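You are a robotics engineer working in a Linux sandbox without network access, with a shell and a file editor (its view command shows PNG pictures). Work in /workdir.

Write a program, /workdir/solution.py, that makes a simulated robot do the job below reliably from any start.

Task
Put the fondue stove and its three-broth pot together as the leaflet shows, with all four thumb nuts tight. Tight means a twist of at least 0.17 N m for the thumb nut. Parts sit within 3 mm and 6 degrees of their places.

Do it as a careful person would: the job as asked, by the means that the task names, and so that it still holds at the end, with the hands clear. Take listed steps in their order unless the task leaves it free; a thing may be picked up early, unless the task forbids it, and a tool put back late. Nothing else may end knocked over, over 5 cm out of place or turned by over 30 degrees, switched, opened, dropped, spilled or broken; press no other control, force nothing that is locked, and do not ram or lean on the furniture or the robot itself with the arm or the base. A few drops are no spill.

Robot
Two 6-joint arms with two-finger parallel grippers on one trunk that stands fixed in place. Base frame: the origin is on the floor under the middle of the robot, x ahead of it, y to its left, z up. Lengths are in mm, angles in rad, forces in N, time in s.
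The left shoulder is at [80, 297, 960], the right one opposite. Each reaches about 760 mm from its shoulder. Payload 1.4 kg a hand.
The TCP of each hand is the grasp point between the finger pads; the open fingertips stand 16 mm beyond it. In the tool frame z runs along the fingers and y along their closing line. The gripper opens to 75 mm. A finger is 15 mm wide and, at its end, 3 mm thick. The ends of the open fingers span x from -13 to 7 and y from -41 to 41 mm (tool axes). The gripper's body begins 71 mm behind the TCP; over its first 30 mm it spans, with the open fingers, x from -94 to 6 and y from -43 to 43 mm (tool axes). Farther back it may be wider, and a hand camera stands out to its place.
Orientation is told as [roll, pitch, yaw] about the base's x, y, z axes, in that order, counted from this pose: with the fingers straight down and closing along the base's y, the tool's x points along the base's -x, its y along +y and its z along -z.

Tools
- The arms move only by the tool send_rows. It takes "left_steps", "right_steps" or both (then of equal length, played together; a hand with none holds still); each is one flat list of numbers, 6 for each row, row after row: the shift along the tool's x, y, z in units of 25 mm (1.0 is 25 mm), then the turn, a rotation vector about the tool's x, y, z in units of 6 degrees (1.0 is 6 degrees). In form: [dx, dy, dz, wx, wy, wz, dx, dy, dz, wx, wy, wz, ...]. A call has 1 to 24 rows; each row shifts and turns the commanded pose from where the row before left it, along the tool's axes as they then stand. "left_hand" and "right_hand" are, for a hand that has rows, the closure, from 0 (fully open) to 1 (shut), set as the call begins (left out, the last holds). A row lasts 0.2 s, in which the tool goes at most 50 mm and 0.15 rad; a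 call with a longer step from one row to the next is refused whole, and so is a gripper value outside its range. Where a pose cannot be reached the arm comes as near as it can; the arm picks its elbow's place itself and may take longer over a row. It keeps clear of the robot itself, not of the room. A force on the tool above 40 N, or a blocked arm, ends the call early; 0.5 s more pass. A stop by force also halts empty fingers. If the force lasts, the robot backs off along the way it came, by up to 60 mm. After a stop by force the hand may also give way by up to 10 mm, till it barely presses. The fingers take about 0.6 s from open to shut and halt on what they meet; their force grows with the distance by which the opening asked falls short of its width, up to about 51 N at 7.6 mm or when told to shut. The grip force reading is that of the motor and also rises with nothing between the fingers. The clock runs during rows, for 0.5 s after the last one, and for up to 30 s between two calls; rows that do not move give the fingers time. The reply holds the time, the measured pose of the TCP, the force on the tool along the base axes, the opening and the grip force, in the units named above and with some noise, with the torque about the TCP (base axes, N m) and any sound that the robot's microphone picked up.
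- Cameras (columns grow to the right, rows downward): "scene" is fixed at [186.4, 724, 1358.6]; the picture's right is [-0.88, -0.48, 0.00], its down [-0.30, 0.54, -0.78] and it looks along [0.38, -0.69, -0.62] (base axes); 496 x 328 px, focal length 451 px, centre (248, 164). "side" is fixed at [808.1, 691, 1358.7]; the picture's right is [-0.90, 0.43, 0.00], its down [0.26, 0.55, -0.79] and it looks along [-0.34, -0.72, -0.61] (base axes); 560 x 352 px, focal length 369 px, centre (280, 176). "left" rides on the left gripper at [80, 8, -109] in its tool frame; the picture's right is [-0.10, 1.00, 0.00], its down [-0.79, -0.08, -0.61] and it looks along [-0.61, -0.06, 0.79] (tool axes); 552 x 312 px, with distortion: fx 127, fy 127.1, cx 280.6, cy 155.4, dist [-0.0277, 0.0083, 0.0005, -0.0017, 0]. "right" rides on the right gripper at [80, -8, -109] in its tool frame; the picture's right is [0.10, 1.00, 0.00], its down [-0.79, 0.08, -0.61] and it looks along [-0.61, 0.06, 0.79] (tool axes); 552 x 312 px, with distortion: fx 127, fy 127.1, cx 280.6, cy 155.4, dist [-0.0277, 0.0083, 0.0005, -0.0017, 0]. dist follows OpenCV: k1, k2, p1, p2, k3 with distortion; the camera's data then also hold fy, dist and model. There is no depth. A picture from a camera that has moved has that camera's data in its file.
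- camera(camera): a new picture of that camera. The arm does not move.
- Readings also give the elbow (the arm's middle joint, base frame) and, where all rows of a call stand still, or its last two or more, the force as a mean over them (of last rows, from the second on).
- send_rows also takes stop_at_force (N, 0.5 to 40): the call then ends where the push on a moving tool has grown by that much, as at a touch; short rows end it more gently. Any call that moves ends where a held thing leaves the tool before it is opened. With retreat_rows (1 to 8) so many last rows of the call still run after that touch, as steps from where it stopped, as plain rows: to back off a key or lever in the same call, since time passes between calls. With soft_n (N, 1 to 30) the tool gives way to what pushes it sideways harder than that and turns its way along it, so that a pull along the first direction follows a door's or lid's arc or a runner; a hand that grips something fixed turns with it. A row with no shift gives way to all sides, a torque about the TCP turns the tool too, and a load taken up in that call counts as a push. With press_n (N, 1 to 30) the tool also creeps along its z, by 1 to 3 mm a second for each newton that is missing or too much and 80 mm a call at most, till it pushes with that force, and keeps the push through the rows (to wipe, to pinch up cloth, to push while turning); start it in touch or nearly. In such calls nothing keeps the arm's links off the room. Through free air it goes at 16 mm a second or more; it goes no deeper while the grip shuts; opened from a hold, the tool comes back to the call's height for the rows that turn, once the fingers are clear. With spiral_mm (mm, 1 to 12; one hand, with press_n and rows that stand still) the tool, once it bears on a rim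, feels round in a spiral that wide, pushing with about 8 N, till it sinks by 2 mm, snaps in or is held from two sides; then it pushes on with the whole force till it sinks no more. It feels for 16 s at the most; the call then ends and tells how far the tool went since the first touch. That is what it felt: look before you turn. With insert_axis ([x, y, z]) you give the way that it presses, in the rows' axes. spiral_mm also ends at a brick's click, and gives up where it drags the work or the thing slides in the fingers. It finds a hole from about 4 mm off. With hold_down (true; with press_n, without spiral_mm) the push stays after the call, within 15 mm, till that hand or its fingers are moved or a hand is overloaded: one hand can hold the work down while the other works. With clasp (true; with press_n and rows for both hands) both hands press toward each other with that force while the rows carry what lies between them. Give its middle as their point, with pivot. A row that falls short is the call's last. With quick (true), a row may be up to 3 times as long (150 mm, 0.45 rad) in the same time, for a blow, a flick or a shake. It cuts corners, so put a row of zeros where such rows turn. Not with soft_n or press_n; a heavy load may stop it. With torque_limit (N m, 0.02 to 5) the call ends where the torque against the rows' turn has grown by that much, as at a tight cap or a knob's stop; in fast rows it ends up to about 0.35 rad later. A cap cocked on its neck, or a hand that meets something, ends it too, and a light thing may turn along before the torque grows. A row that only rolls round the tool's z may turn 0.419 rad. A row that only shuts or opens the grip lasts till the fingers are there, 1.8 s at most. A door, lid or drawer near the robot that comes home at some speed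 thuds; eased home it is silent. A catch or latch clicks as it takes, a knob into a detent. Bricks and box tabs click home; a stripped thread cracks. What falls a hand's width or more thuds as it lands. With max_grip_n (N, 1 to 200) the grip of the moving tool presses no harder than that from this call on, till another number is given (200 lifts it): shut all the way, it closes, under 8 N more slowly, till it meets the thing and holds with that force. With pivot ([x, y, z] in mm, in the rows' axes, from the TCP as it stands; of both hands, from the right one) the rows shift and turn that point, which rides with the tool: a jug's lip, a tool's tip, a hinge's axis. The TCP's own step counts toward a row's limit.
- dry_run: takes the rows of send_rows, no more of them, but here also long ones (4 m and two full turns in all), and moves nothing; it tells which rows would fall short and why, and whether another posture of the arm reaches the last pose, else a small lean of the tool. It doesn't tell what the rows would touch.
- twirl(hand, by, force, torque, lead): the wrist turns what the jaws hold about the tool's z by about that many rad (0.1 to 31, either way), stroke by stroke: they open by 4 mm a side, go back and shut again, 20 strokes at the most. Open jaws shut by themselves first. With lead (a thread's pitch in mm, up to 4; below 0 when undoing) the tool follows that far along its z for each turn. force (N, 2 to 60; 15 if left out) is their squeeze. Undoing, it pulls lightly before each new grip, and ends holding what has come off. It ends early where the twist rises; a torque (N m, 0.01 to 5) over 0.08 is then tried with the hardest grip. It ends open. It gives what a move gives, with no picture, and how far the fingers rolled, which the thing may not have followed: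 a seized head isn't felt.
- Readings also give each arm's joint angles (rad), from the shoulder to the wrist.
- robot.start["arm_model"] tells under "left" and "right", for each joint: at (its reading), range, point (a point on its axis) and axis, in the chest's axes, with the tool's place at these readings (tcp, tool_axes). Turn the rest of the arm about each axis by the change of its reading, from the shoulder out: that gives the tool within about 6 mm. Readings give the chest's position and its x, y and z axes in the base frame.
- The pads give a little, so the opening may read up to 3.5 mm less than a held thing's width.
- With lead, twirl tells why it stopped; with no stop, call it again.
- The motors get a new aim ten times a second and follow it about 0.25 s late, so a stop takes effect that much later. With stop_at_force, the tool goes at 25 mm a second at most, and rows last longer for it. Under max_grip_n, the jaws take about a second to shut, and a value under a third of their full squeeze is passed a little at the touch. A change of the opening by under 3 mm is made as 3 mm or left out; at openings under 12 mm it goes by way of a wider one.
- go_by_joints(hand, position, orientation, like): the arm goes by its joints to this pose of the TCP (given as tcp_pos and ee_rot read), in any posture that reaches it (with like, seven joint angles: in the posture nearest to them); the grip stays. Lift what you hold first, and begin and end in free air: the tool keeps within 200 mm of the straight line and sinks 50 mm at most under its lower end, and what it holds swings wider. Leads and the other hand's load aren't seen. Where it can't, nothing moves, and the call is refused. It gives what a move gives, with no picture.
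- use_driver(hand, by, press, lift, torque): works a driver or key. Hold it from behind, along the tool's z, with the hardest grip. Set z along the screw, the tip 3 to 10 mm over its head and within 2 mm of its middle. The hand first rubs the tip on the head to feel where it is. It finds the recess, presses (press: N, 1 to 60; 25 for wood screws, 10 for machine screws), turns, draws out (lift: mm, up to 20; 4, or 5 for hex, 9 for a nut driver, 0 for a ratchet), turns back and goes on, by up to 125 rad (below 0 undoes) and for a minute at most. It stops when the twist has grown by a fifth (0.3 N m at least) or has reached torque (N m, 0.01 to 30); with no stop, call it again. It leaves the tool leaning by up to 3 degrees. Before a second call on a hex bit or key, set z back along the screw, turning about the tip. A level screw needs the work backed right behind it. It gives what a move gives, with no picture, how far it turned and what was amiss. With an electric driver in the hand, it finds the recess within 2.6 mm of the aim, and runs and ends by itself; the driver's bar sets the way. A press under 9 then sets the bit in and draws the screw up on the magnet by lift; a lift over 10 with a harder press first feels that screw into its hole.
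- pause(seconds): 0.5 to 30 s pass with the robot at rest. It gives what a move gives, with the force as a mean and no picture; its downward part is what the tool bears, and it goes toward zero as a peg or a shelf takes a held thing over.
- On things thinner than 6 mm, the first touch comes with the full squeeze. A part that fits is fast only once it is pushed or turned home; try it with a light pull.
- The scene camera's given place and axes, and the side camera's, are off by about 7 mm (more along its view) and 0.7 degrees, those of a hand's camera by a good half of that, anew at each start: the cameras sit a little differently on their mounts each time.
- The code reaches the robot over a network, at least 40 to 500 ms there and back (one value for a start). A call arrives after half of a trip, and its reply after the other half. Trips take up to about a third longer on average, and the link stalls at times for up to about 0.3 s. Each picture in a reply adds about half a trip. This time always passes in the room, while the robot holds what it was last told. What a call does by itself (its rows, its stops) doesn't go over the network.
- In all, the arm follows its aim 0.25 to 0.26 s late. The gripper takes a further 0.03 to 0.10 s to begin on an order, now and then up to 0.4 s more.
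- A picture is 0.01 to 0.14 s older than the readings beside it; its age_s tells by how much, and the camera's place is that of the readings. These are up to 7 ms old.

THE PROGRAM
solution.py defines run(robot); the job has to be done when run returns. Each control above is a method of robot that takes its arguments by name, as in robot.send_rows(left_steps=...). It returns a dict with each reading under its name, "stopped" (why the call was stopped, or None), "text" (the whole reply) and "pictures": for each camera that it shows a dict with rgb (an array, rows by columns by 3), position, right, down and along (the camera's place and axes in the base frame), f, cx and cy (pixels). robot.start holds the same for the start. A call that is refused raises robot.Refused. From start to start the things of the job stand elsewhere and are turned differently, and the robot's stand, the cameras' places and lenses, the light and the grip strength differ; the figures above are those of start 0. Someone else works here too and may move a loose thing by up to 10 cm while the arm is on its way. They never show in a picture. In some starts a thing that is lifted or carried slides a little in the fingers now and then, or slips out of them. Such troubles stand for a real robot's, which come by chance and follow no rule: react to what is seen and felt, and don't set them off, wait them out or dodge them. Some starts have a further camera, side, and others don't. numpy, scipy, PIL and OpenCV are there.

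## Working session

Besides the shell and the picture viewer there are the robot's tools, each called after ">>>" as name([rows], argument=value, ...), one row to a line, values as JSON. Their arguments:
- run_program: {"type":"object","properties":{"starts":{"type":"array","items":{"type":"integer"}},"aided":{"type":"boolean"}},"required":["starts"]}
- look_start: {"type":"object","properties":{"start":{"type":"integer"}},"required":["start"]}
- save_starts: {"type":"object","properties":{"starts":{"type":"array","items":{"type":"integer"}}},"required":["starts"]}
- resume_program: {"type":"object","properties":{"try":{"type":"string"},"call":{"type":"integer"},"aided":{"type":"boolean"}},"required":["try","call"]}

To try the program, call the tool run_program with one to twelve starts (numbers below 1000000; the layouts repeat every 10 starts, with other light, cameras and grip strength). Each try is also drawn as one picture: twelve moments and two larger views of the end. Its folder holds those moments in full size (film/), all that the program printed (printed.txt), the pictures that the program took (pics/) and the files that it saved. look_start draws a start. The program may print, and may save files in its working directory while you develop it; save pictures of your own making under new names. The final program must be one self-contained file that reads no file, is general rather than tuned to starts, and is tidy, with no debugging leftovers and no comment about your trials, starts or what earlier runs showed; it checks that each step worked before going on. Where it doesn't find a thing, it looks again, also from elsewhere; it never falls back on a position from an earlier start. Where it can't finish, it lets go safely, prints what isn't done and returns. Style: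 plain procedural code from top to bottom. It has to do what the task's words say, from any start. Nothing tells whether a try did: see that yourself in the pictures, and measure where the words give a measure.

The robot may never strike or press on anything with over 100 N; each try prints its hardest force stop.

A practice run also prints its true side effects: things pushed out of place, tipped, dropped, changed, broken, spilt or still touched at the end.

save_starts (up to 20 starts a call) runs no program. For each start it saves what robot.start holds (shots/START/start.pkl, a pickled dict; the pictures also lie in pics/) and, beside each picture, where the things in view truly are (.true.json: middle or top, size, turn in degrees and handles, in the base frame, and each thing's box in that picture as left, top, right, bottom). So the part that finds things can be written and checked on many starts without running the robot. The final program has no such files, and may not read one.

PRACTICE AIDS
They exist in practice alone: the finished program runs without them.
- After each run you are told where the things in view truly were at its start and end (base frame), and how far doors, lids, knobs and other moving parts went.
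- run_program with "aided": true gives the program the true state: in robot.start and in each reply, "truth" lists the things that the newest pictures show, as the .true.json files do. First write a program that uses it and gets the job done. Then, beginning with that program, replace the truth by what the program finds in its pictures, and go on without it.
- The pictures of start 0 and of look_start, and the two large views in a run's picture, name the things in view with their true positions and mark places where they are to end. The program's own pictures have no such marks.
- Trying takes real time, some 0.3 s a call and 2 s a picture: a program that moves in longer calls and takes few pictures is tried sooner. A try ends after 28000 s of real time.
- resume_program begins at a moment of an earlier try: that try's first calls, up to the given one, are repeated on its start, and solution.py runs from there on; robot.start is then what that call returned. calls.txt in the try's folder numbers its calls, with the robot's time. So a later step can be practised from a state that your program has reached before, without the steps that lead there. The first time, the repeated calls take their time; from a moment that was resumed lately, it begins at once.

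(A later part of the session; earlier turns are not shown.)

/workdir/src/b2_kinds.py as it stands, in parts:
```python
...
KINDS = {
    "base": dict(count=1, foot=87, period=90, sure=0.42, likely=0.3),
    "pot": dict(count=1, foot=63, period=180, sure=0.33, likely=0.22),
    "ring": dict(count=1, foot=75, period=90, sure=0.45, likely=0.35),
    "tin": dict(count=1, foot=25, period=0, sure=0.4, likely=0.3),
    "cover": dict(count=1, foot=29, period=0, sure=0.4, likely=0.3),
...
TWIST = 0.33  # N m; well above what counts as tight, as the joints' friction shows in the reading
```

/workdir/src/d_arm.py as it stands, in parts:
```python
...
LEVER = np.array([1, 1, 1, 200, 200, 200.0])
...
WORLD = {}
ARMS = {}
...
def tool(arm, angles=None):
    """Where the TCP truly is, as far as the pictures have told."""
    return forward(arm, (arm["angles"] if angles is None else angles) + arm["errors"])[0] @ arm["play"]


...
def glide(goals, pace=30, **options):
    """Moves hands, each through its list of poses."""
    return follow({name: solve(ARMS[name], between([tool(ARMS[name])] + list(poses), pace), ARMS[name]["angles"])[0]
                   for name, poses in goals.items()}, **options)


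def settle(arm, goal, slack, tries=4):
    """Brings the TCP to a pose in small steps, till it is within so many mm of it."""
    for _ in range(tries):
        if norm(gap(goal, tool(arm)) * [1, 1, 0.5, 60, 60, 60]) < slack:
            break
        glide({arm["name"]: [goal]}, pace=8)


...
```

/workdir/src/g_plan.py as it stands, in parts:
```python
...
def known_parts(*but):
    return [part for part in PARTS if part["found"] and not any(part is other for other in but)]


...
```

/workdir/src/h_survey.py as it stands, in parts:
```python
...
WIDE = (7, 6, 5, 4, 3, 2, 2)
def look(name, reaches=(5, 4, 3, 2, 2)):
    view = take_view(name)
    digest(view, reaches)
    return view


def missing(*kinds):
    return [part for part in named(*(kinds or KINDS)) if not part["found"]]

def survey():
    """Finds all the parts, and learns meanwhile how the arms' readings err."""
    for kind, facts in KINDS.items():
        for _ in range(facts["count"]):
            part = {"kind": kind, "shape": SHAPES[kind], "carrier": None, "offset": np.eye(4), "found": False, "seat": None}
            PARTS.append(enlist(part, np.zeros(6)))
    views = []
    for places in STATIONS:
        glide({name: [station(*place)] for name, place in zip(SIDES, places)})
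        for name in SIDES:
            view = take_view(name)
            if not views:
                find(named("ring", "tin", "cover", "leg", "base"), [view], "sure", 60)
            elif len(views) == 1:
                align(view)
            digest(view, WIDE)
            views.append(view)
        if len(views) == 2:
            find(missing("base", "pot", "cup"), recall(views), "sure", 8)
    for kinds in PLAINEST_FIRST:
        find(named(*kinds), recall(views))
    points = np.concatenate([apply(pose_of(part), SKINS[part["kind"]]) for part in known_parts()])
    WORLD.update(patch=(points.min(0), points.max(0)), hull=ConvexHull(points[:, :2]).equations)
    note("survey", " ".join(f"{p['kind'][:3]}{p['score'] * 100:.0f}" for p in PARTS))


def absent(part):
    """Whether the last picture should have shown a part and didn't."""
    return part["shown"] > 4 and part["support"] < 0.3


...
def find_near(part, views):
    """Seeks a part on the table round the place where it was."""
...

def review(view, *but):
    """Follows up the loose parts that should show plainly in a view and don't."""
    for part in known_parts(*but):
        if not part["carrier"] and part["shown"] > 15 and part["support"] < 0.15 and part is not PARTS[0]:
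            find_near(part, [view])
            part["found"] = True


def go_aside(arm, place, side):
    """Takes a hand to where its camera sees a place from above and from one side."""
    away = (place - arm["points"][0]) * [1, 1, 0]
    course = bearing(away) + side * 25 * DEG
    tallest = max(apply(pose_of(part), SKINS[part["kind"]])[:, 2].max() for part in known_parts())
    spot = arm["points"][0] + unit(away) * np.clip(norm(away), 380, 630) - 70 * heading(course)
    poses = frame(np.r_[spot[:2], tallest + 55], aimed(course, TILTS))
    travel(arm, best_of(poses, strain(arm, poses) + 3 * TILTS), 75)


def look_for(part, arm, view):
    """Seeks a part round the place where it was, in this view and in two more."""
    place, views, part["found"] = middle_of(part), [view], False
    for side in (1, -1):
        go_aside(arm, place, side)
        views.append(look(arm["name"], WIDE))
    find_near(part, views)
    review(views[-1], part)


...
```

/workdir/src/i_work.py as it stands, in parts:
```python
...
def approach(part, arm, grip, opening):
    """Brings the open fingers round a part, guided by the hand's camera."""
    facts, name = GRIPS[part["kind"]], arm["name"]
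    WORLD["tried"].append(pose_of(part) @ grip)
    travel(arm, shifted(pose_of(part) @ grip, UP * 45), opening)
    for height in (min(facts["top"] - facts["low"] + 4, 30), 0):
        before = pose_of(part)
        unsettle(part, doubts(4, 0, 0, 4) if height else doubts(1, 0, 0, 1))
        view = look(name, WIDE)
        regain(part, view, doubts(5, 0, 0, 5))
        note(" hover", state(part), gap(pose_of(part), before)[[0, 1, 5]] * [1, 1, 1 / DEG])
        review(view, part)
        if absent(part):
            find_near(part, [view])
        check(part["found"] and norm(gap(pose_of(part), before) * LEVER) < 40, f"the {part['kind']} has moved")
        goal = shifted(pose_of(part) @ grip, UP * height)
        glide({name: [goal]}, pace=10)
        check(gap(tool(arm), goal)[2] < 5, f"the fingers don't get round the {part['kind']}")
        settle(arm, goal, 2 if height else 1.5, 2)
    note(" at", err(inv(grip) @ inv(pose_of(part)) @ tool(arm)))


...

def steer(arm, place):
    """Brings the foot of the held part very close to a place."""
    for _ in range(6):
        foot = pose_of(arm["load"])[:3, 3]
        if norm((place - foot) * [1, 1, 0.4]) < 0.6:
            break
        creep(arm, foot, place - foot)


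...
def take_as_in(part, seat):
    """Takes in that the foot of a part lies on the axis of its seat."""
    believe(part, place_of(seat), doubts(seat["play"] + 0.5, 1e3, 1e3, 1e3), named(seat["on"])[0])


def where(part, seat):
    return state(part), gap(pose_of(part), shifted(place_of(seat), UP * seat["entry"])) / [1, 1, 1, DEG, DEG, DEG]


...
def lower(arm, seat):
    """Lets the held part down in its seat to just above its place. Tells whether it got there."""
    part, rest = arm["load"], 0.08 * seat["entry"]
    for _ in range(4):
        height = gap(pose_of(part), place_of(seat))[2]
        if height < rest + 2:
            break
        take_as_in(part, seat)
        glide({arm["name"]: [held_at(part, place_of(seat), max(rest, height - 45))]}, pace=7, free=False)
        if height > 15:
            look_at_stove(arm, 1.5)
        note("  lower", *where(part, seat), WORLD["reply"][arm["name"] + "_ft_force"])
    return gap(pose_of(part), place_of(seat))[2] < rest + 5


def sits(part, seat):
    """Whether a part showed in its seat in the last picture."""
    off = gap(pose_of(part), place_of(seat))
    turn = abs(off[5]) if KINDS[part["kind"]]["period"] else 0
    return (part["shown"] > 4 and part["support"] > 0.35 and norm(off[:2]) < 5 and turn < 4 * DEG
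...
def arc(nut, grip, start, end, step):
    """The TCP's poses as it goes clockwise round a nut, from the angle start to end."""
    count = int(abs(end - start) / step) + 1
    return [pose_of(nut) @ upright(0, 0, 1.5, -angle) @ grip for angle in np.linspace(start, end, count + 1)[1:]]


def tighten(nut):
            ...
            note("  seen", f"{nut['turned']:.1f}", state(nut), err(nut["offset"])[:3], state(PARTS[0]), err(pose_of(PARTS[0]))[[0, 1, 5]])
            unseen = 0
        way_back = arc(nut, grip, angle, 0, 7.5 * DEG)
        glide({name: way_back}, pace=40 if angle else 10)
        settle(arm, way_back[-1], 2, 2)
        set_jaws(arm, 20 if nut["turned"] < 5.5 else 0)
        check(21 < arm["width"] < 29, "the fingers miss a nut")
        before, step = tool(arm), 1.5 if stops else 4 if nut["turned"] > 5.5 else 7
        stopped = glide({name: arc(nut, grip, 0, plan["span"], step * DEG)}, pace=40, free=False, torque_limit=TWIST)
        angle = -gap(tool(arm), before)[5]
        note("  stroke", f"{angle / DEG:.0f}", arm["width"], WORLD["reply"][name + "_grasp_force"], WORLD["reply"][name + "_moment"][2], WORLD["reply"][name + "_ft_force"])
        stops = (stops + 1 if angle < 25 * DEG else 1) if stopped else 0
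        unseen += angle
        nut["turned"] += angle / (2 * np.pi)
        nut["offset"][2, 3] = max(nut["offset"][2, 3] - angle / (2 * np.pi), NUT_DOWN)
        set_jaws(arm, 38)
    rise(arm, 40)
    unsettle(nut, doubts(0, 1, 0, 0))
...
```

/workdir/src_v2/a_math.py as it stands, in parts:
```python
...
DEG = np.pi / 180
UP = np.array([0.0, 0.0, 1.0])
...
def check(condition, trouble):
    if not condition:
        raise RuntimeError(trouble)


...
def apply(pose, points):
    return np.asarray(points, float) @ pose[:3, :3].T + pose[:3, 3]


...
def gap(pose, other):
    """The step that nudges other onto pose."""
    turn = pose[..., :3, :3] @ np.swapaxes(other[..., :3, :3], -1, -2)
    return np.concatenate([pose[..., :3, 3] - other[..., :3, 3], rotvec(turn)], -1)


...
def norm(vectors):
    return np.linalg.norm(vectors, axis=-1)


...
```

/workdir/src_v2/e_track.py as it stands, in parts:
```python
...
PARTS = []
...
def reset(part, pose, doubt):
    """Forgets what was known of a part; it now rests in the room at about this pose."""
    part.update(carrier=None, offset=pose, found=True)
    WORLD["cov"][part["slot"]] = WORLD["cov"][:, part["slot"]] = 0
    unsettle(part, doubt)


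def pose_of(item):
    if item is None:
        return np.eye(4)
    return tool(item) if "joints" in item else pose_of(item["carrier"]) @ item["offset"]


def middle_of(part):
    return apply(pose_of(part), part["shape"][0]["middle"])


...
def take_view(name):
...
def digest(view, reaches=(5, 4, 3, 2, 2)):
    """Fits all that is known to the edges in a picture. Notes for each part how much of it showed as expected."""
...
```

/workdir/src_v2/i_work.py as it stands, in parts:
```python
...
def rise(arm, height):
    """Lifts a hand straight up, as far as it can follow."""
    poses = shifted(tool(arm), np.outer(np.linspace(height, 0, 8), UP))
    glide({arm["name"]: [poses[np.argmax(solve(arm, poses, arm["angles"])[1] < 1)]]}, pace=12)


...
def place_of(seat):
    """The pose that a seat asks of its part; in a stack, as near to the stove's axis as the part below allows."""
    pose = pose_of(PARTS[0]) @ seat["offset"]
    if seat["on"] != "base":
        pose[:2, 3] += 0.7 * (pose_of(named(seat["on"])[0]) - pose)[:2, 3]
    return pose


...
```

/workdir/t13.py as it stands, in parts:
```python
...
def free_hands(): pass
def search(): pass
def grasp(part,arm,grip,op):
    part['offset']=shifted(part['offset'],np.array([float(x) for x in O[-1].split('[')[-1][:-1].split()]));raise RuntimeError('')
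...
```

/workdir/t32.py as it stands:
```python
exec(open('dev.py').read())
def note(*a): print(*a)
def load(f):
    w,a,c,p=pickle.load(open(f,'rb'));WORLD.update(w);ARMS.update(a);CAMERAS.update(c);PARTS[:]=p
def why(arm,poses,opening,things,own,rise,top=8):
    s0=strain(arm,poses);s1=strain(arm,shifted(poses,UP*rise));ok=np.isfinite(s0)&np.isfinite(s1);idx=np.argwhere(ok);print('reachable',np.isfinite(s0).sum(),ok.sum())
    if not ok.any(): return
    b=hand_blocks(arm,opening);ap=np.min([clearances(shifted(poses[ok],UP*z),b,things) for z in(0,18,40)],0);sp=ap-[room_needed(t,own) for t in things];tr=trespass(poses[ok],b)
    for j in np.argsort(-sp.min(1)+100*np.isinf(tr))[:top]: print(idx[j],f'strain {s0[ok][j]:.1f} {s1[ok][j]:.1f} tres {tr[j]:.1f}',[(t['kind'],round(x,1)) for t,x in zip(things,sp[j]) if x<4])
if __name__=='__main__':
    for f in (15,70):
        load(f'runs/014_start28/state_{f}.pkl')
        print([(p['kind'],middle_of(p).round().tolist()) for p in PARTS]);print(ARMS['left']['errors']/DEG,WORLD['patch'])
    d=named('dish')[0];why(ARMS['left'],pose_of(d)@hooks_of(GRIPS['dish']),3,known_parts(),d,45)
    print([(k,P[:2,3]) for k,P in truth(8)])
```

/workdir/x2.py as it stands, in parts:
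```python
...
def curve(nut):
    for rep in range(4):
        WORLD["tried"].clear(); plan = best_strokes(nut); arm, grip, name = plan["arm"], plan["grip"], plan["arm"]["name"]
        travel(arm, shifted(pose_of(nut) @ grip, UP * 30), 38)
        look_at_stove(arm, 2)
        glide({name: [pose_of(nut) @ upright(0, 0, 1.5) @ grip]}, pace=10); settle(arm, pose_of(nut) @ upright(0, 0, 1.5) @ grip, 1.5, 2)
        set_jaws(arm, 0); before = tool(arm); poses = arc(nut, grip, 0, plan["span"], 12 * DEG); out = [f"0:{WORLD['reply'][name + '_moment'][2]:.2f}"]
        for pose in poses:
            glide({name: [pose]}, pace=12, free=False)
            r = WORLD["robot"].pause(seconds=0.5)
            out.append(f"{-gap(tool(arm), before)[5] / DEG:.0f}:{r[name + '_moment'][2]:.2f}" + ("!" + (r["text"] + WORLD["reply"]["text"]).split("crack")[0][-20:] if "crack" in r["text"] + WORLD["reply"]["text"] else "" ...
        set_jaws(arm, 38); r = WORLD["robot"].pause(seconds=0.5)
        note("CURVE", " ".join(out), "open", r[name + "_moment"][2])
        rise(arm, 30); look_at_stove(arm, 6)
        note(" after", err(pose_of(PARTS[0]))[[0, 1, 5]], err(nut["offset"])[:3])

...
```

View /workdir/v/m.png

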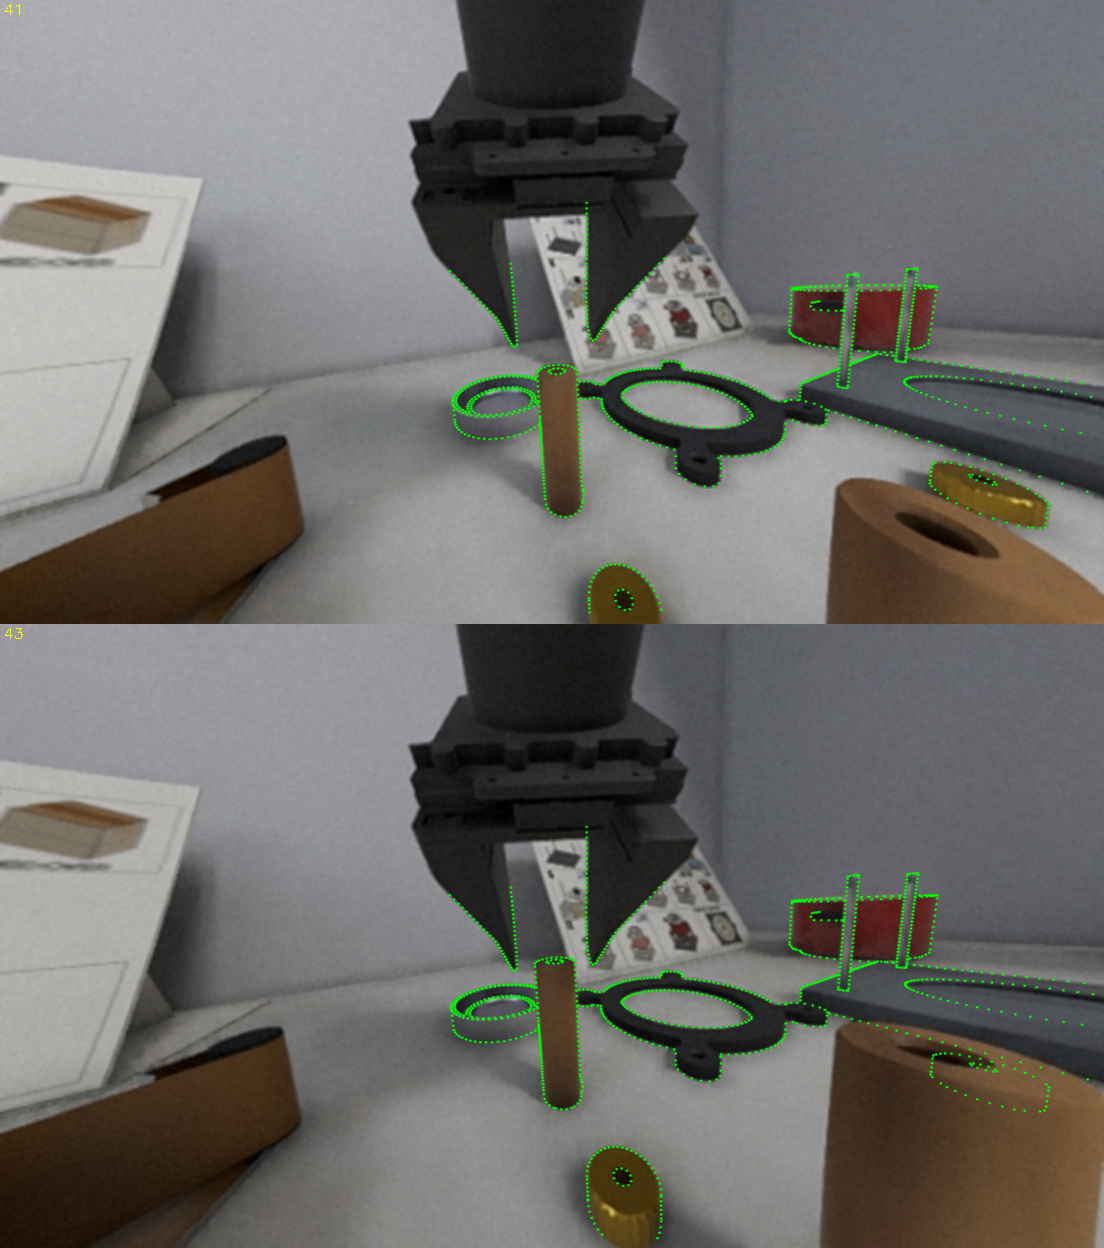

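```bash
cd /workdir && sed -n 2,58p runs/014_start26/notes.txt | cut -c1-120 | grep -v "hover\| at \| width\| shut\|regain"; grep -v "hover\| at \| width\| shut\|regain\|lifted\|over " runs/014_start24/notes.txt | cut -c1-120
```

```text
15 fit nut [432.3 -115.] right cost 1.0 tilt 20 
26  lifted nut 0.93/29 [-0.5 0.1 1.4 -0. 0.1 -0.1] 23.6 [0.0, 0.7, -1.8]
28  over nut 1.00/27 base 0.76/193 [-4.6 0.3 26.1 -0.3 0.2 -0.8]
38   above nut 1.00/27 [3.6 1. 6.1 0.1 -0.5 -0.]
45  probe nut 1.00/25 [0.6 0.6 -5. -0.6 1.3 -0.1]
49  left nut 1.00/31 [0.5 0.6 0.1 0.1 -0.1 0.] base 0.81/181 [497.8 -50.1 0.2]
49 tighten right span 120 tilt 10 cost 2.5
51   seen 0.0 nut 0.97/40 [-67. -66.9 114.1] base 0.76/219 [497.5 -49.8 -0.1]
54   stroke 119 23.9 22.7 0.09 [-3.6, -3.9, -2.7]
56   seen 0.3 nut 0.92/43 [-67. -67. 113.9] base 0.82/222 [496.9 -50.2 0.2]
59   stroke 120 23.9 25.0 0.05 [-2.5, -3.3, -4.5]
61   seen 0.7 nut 0.93/45 [-67. -67.1 113.6] base 0.85/222 [496.9 -50.4 0.1]
64   stroke 120 23.9 24.9 0.07 [-3.5, -3.4, -0.1]
66   seen 1.0 nut 0.95/45 [-67. -67.1 113.4] base 0.81/221 [497. -50.6 0.1]
69   stroke 120 23.9 25.2 0.09 [-2.3, -1.9, 0.2]
71   seen 1.3 nut 0.94/43 [-67. -67.1 113.1] base 0.82/220 [497.1 -50.3 0.2]
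75   stroke 120 23.9 25.1 0.09 [-3.5, -1.9, -0.6]
77   seen 1.7 nut 0.91/45 [-67. -67.2 112.6] base 0.81/222 [496.7 -50.2 0.1]
80   stroke 120 23.9 24.9 0.06 [1.6, 1.2, 0.2]
82   seen 2.0 nut 0.99/43 [-67. -67.2 112.3] base 0.82/221 [496.7 -50.1 0.1]
85   stroke 120 23.9 25.0 0.04 [-2.7, -1.6, 0.0]
87   seen 2.3 nut 0.97/44 [-67. -67.2 111.9] base 0.80/219 [496.8 -50.1 0.1]
90   stroke 120 23.9 24.4 0.1 [1.7, 0.0, -0.3]
92   seen 2.7 nut 0.92/44 [-67. -67.2 111.6] base 0.80/220 [496.9 -50. 0.2]
95   stroke 120 23.9 25.3 0.06 [1.8, 0.0, 2.0]
97   seen 3.0 nut 0.92/42 [-67. -67.2 111.2] base 0.83/221 [496.9 -50.4 0.1]
100   stroke 120 23.9 25.0 0.09 [0.2, -0.4, 1.6]
102   seen 3.3 nut 0.87/43 [-67. -67.2 110.8] base 0.80/220 [496.8 -50.3 0.2]
105   stroke 120 23.9 24.4 0.07 [-3.3, -1.1, 0.3]
107   seen 3.7 nut 0.90/43 [-67. -67.3 110.4] base 0.83/219 [496.9 -50.4 0.2]
110   stroke 120 23.9 24.4 0.07 [-2.1, -1.5, 0.2]
112   seen 4.0 nut 0.87/42 [-67. -67.3 110.1] base 0.81/218 [496.8 -50.3 0.2]
115   stroke 120 23.9 24.3 0.06 [-0.1, -1.8, 3.4]
117   seen 4.3 nut 0.72/42 [-67. -67.3 109.7] base 0.81/221 [496.7 -50.3 0.2]
120   stroke 120 23.6 24.5 0.09 [1.4, 1.2, 2.6]
122   seen 4.7 nut 0.86/40 [-67. -67.3 109.5] base 0.82/221 [497.4 -50.5 0.2]
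125   stroke 120 23.6 20.6 0.07 [2.6, 1.5, 3.2]
127   seen 5.0 nut 0.93/41 [-67. -67.3 109.1] base 0.81/226 [497.1 -50.5 0.3]
130   stroke 120 23.6 20.4 0.07 [-1.9, -2.3, -0.1]
132   seen 5.3 nut 0.97/40 [-67. -67.3 108.8] base 0.83/222 [497.1 -50.5 0.3]
135   stroke 120 23.9 21.0 0.09 [2.7, 1.6, 6.6]
137   seen 5.7 nut 0.94/37 [-67. -67.3 108.5] base 0.82/221 [497.1 -50.6 0.3]
141   stroke 119 23.2 51.4 0.13 [1.2, 0.8, 2.6]
143   seen 6.0 nut 0.95/38 [-67. -67.3 108.1] base 0.81/222 [497.2 -50.9 0.3]
146 STOP stopped in row 7 (right hand): the torque grew by the amount asked; the commanded pose is now the measured one
146   stroke 20 23.6 51.1 0.02 [-0.6, 0.9, 0.2]
148   seen 6.0 nut 1.00/33 [-66.9 -67.3 108.2] base 0.72/150 [497.1 -50.3 0.1]
153 STOP stopped in row 17 (right hand): the torque grew by the amount asked; the commanded pose is now the measured one
153   stroke 21 23.2 51.1 0.09 [-2.8, -1.0, 1.1]
155   seen 6.1 nut 1.00/33 [-66.9 -67.3 108.4] base 0.76/163 [497.1 -50.2 0.1]
160 STOP stopped in row 19 (right hand): the torque grew by the amount asked; the commanded pose is now the measured one
160   stroke 23 23.6 50.9 0.08 [-0.8, -0.5, 1.5]
15 survey bas48 pot40 rin67 tin64 cov57 cup67 snu53 dis45 gua41 leg60 leg59 leg58 leg56 nut68 nut64 nut61 nut59 div49
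15 draw base 665 [607.3 -90.7 740. 0. 0. 0.] [-30. -27. 0.]
38  drawn base 0.90/228 [-24.7 -24.6 1.2] [583.6 -111.8 740. -0. 0. 0.2]
38 fit nut [650.4 -44.6] right cost 1.7 tilt 45 
64   above nut 0.83/27 [-0.9 -0.7 1.5 -0.1 0.4 -0.]
69  probe nut 0.91/27 [0.8 1.9 -1. -0. 0.2 0.3]
70   felt nut 0.91/27 [0.1 1.2 -6.8 2.3 -3.3 0.]
71  spiral nut 0.82/22 [2.6 1.3 -4. 2.5 -3. -1.2] base 0.75/143 [579. -110.7 0.8]
75  left nut 1.00/34 [0.5 0.6 0.9 0.3 -0.2 -1.] base 0.91/172 [580.6 -109.3 1.1]
75 park nut [380.8 148.3] left cost 2.9 tilt 20 
97  parked nut 1.00/39 [2. 1.1 0. -0. -0. -0.]
97 fit nut [648.5 -173.8] right cost 1.2 tilt 40 
99 REACH  row 16 (row 16: the arm can't take that pose from this posture; short by 4.0 mm and 0.0 rad)
right joint
125   above nut 0.94/27 [-2.1 -0.4 0.5 0.1 0.4 -0.1]
129  probe nut 0.89/27 [1.2 1.2 -0.1 0.4 -0.5 0.1]
130   felt nut 0.89/27 [0.6 2.7 -5.7 0.3 -2.6 -0.1]
131  spiral nut 0.87/27 [2.7 1.1 -4.7 0.1 -2. 0.1] base 0.85/191 [577.4 -110.4 0.8]
135  left nut 1.00/36 [0.7 0.6 1.1 -0. -0.1 0.2] base 0.79/206 [578.4 -111.1 0.7]
135 fit nut [510.7 -45.2] left cost 1.1 tilt 35 
155   above nut 0.98/25 [-0.6 -0.1 2.7 0.4 -0.1 0.2]
160  probe nut 0.97/27 [3. -1.4 0.1 0.5 -0.1 0.5]
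161 STOP stopped in row 2 (left hand): it sank and bears again, or is held from two sides; the commanded pose is now the
161   felt nut 0.97/27 [-0.2 -0.2 -3.6 0.1 -1.6 1.]
162  spiral nut 0.92/25 [-0.2 0.3 -4.3 0. -1.4 0.7] base 0.83/212 [578.5 -108.8 0.8]
166  left nut 0.99/33 [0.3 -0.2 0.3 -0.1 -0.1 0.7] base 0.80/218 [578.6 -108.6 0.9]
166 fit nut [512.7 -176.7] left cost 2.6 tilt 50 
189   above nut 1.00/19 [0.2 -0. 3.4 -0.2 -0.3 -0.1]
195  probe nut 0.93/21 [0.2 -0. -4.2 0.5 0.4 0.2]
199  left nut 0.99/39 [0.6 -0.4 1.7 -0.1 0.1 0.] base 0.88/205 [580.1 -110.3 0.9]
```

```bash
cd /workdir && grep -v "hover\| at \| width\| shut\|regain\|lifted\|over " runs/014_start21/notes.txt | cut -c1-120; cat runs/014_start21/printed.txt | tail -5
```

```text
15 survey bas61 pot39 rin69 tin64 cov54 cup70 snu62 dis42 gua48 leg56 leg55 leg49 leg41 nut60 nut56 nut52 nut51 div50
15 draw base 648 [600.7 9.3 740. 0. 0. 0.] [-39. -9. 0.]
37  drawn base 0.91/224 [-35.3 -7.8 1.1] [567.1 2.3 740. -0. 0. 1.7]
37 fit dish [567.1 2.3] left cost 5.4 tilt 40 
55   above dish 0.76/95 [-0.2 0.1 3.1 0.2 -0.1 0.]
62  probe dish 0.78/88 [0.7 -1.1 -5.6 0.6 0. 0.1]
66  left dish 0.77/150 [0.7 -1.1 -0.1 0.3 0. 0.2] base 0.81/269 [565.6 3.3 1.7]
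66 fit cup [566.1 2.5] right cost 4.0 tilt 35 
87   above cup 0.92/41 [-0.1 -1.5 1.8 -0.3 -0.3 0.2]
89  probe cup 0.89/42 [4.2 0.4 2.9 -0.1 -1. 0.3]
90   felt cup 0.89/42 [4.6 0.6 -5.2 -0.5 -0.9 0.]
91  spiral cup 0.90/26 [2.2 1.2 -6.5 -0.6 -0.5 0.3] base 0.71/225 [565.7 3.4 1.7]
95  left cup 0.66/38 [0.5 0.6 0.7 -0.5 -0.2 0.4] base 0.87/262 [565.4 2.4 1.8]
95 fit tin [566.1 2.8] right cost 2.6 tilt 35 
117   above tin 0.85/83 [0.8 1. 3.9 0.9 -0.4 -0.3]
121  probe tin 0.90/85 [0.2 1.5 1.4 1.1 -0.2 -0.3]
122 STOP stopped in row 2 (right hand): it sank and bears again, or is held from two sides; the commanded pose is now th
122   felt tin 0.90/85 [1.6 1. -23.7 1.2 -1.1 -0.8]
123  spiral tin 0.75/70 [-5.9 -6.5 -20.6 -2. -3.3 -0.2] base 0.80/221 [565. 2.5 1.6]
127  left tin 0.88/59 [1.1 -1.6 0.6 -0.2 -2.1 -0.2] base 0.88/251 [564.7 2.7 1.6]
163 fit snuffer [564.9 1.4] left cost 3.9 tilt 30 
180   above snuffer 1.00/50 [-0.3 0.2 3.7 -0. 0.2 -0.2]
186  probe snuffer 0.93/47 [1.2 -0.7 -3.5 -0.5 -0. -0.3]
190  left snuffer 0.97/54 [1.4 -0.4 1. 0. -0.3 -0.3] base 0.82/253 [565.4 3.3 1.8]
190 fit leg [630.4 72.3] left cost 1.0 tilt 50 
203   above leg 0.90/51 [0.2 0.3 3.8 0.1 0.2 -0.1]
205  probe leg 0.86/51 [2.4 -0.8 5.3 0. -0.1 -0.1]
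206   felt leg 0.86/51 [1. -3.2 -50.6 -0.4 -2.4 -0.6]
207  spiral leg 0.97/53 [1.5 -0.5 -50.3 -0.3 -2.2 -0.2] base 0.80/126 [564.8 3. 1.6]
209   lower leg 0.96/55 [1. 0.2 -99.4 0.4 -0.6 -0.5] [-1.1, 0.7, 2.1]
213  left leg 0.95/74 [0.8 0.2 1.2 -0.2 -0.1 -0.6] base 0.78/128 [564.7 3.3 1.7]
DEV calls 215 pics 68 real 691 cpu 117
```

```bash
cd /workdir && export OMP_NUM_THREADS=1 OPENBLAS_NUM_THREADS=1
python - <<'E'
import re
def sub(f,a,b,n=1):
    s=open(f).read(); assert s.count(a)>=1,(f,a); open(f,'w').write(s.replace(a,b) if n==0 else s.replace(a,b,n))
f='src/i_work.py'
sub(f,'''        review(view, part)
        if absent(part):
            find_near(part, [view])
        check(part["found"] and norm(gap(pose_of(part), before) * LEVER) < 40, f"the {part['kind']} has moved")
''','''        if absent(part):
            rise(arm, 45 - height)
            look_for(part, arm, view)
            check(False, f"the {part['kind']} was not where it had been")
        check(norm(gap(pose_of(part), before) * LEVER) < 40, f"the {part['kind']} has moved")
''')
sub(f,'''        check(gap(tool(arm), goal)[2] < 5, f"the fingers don't get round the {part['kind']}")
        settle(arm, goal, 2 if height else 1.5, 2)
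''','''        settle(arm, goal, 2 if height else 1.5, 2 if height else 3)
        check(gap(tool(arm), goal)[2] < 5, f"the fingers don't get round the {part['kind']}")
''')
sub(f,'''def steer(arm, place):
    """Brings the foot of the held part very close to a place."""
    for _ in range(6):''','''def steer(arm, place, tries=6):
    """Brings the foot of the held part very close to a place."""
    for _ in range(tries):''')
sub(f,'''        note("  lower", *where(part, seat), WORLD["reply"][arm["name"] + "_ft_force"])
    return gap(pose_of(part), place_of(seat))[2] < rest + 5
''','''        note("  lower", *where(part, seat), WORLD["reply"][arm["name"] + "_ft_force"])
    down = gap(pose_of(part), place_of(seat))[2] < rest + 5
    if down and KINDS[part["kind"]]["count"] == 1:
        take_as_in(part, seat)
        steer(arm, apply(pose_of(PARTS[0]), seat["offset"][:3, 3]) + 0.5 * UP, 2)
        note("  centred", *where(part, seat))
    return down
''')
sub(f,'''"""Lets the held part down in its seat to just above its place. Tells whether it got there."""''','''"""Lets the held part down in its seat to just above its place, toward the stove's axis. Tells whether it got there."""''')
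sub(f,'''            search()
            calm = True''','''            review()
            search()
            calm = True''')
f='src/h_survey.py'
s=open(f).read();a=s.index('def review(');b=s.index('def go_aside(');s=s[:a]+s[b:]
s=s.replace('''def look_for(part, arm, view):
    """Seeks a part round the place where it was, in this view and in two more."""
    place, views, part["found"] = middle_of(part), [view], False
    for side in (1, -1):
        go_aside(arm, place, side)
        views.append(look(arm["name"], WIDE))
    find_near(part, views)
    review(views[-1], part)
''','''def look_for(part, arm, *views):
    """Seeks a part round the place where it was, in the given views and in two more."""
    place, views, part["found"] = middle_of(part), list(views), False
    for side in (1, -1):
        go_aside(arm, place, side)
        views.append(look(arm["name"], WIDE))
    find_near(part, views)


def review():
    """Follows up the loose parts that have failed to show in several pictures."""
    for part in known_parts(PARTS[0]):
        if not part["carrier"] and part["missed"] > 2:
            note("  review", part["kind"], middle_of(part))
            look_for(part, min(ARMS.values(), key=lambda arm: norm(middle_of(part) - arm["points"][0])))
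''')
s=s.replace('''    view = take_view(name)
    digest(view, reaches)
    return view
''','''    view = take_view(name)
    digest(view, reaches)
    for part in known_parts():
        if part["shown"] > 12 and norm(middle_of(part) - view["pose"][:3, 3]) > 130:
            part["missed"] = (part["missed"] + (part["support"] < 0.15)) * (part["support"] < 0.4)
    return view
''')
s=s.replace('"found": False, "seat": None}','"found": False, "seat": None}')
open(f,'w').write(s)
sub('src/e_track.py','part.update(carrier=None, offset=pose, found=True)','part.update(carrier=None, offset=pose, found=True, missed=0)')
sub('t13.py',"def search(): pass","def search(): pass\ndef review(): pass")
E
grep -n "review\|look_for" src/*.py
```

```text
src/h_survey.py:101:def look_for(part, arm, *views):
src/h_survey.py:110:def review():
src/h_survey.py:114:            note("  review", part["kind"], middle_of(part))
src/h_survey.py:115:            look_for(part, min(ARMS.values(), key=lambda arm: norm(middle_of(part) - arm["points"][0])))
src/i_work.py:22:            look_for(part, arm, view)
src/i_work.py:128:        look_for(part, arm, view)
src/i_work.py:139:    look_for(part, arm, look(arm["name"], WIDE))
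src/i_work.py:300:        look_for(part, arm, view)
src/i_work.py:380:            look_for(part, arm, look(arm["name"], WIDE))
src/i_work.py:396:            review()
```

```bash
cd /workdir && export OMP_NUM_THREADS=1 OPENBLAS_NUM_THREADS=1; python - <<'E'
def sub(f,a,b,n=1):
    s=open(f).read(); assert s.count(a)>=1,(f,a); open(f,'w').write(s.replace(a,b) if n==0 else s.replace(a,b,n))
f='src/i_work.py'
sub(f,"rise(arm, 45 - height)","rise(arm, 30)")
sub(f,'''        stopped = glide({name: arc(nut, grip, 0, plan["span"], step * DEG)}, pace=40, free=False, torque_limit=TWIST)
''','''        twist = TWIST if nut["turned"] < 7.5 else SLIPPING_TWIST
        stopped = glide({name: arc(nut, grip, 0, plan["span"], step * DEG)}, pace=40, free=False, torque_limit=twist)
''')
open('src/b2_kinds.py','a').write("SLIPPING_TWIST = 0.24  # N m; asked for once the pads must be slipping round a nut\n")
E
sed -i 's/"hover\\| at \\| width\\| shut\\|regain\\|stroke\\|  seen\\|lifted\\|over /"hover\\| at \\| width\\| shut\\|regain\\|stroke\\|  seen\\|lifted\\|over \\|above\\|felt\\|lower\\|centred\\|torque grew\\|it sank/' nt.sh; cat nt.sh; bash mk.sh; time python t13.py 8 3
```

```text
# nt.sh run from to [extra grep -v pattern]: compact notes
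grep -v "hover\| at \| width\| shut\|regain\|stroke\|  seen\|lifted\|over \|above\|felt\|lower\|centred\|torque grew\|it sank${4:+\|$4}" runs/$1*/notes.txt | awk -v a=${2:-0} -v b=${3:-99999} '$1>=a && $1<=b' | sed 's/; the commanded pose is now the measured one//; s/stopped in row//; s/np.float64//g; s/\. / /g; s/\.\]/]/g' | awk '$2=="peck"{n++; next} $2=="down"{printf "[%d pecks] ", n; n=0; next} {print}' | cut -c1-125
8 draw base 661 [601 -50] [-42   9   0]| TROUBLE  | park leg [519 185] L 10.0 t45 | hook dish [743 309] L 9.5 t55 | dis L 6.5 t45 | cup R 3.8 t35 | tin R 2.5 t35 | cov L 2.1 t40 | snu L 5.4 t35 | leg L 1.1 t55 | leg R 1.1 t55 | leg L 0.7 t35 | leg L 0.7 t45 | rin L 1.3 t45 | nut L 2.0 t45 | [l span 80 t50 c6.1]| nut R 1.6 t45 | [r span 90 t45 c5.1]| nut L 1.1 t25 | [l span 120 t25 c3.3]| pot R 1.2 t45 | div R 0.7 t50 | gua R 1.3 t45  35s
3 draw base 702 [ 651 -100] [-42  -9   0]| TROUBLE  | dis L 9.8 t50 | cup R 3.9 t35 | tin R 2.5 t35 | cov R 1.9 t35 | snu R 3.2 t40 | leg L 2.7 t65 | leg R 2.9 t60 | leg L 0.8 t45 | leg L 1.2 t60 | rin L 2.4 t50 | nut R 2.7 t50 | [r span 60 t55 c8.4]| nut R 2.2 t45 | [r span 80 t50 c5.9]| nut L 1.3 t40 | [r span 120 t35 c4.1]| pot R 1.6 t50 | div R 0.8 t60 | gua R 1.3 t45  16s
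real	0m51.754s
user	0m50.907s
sys	0m0.675s
```

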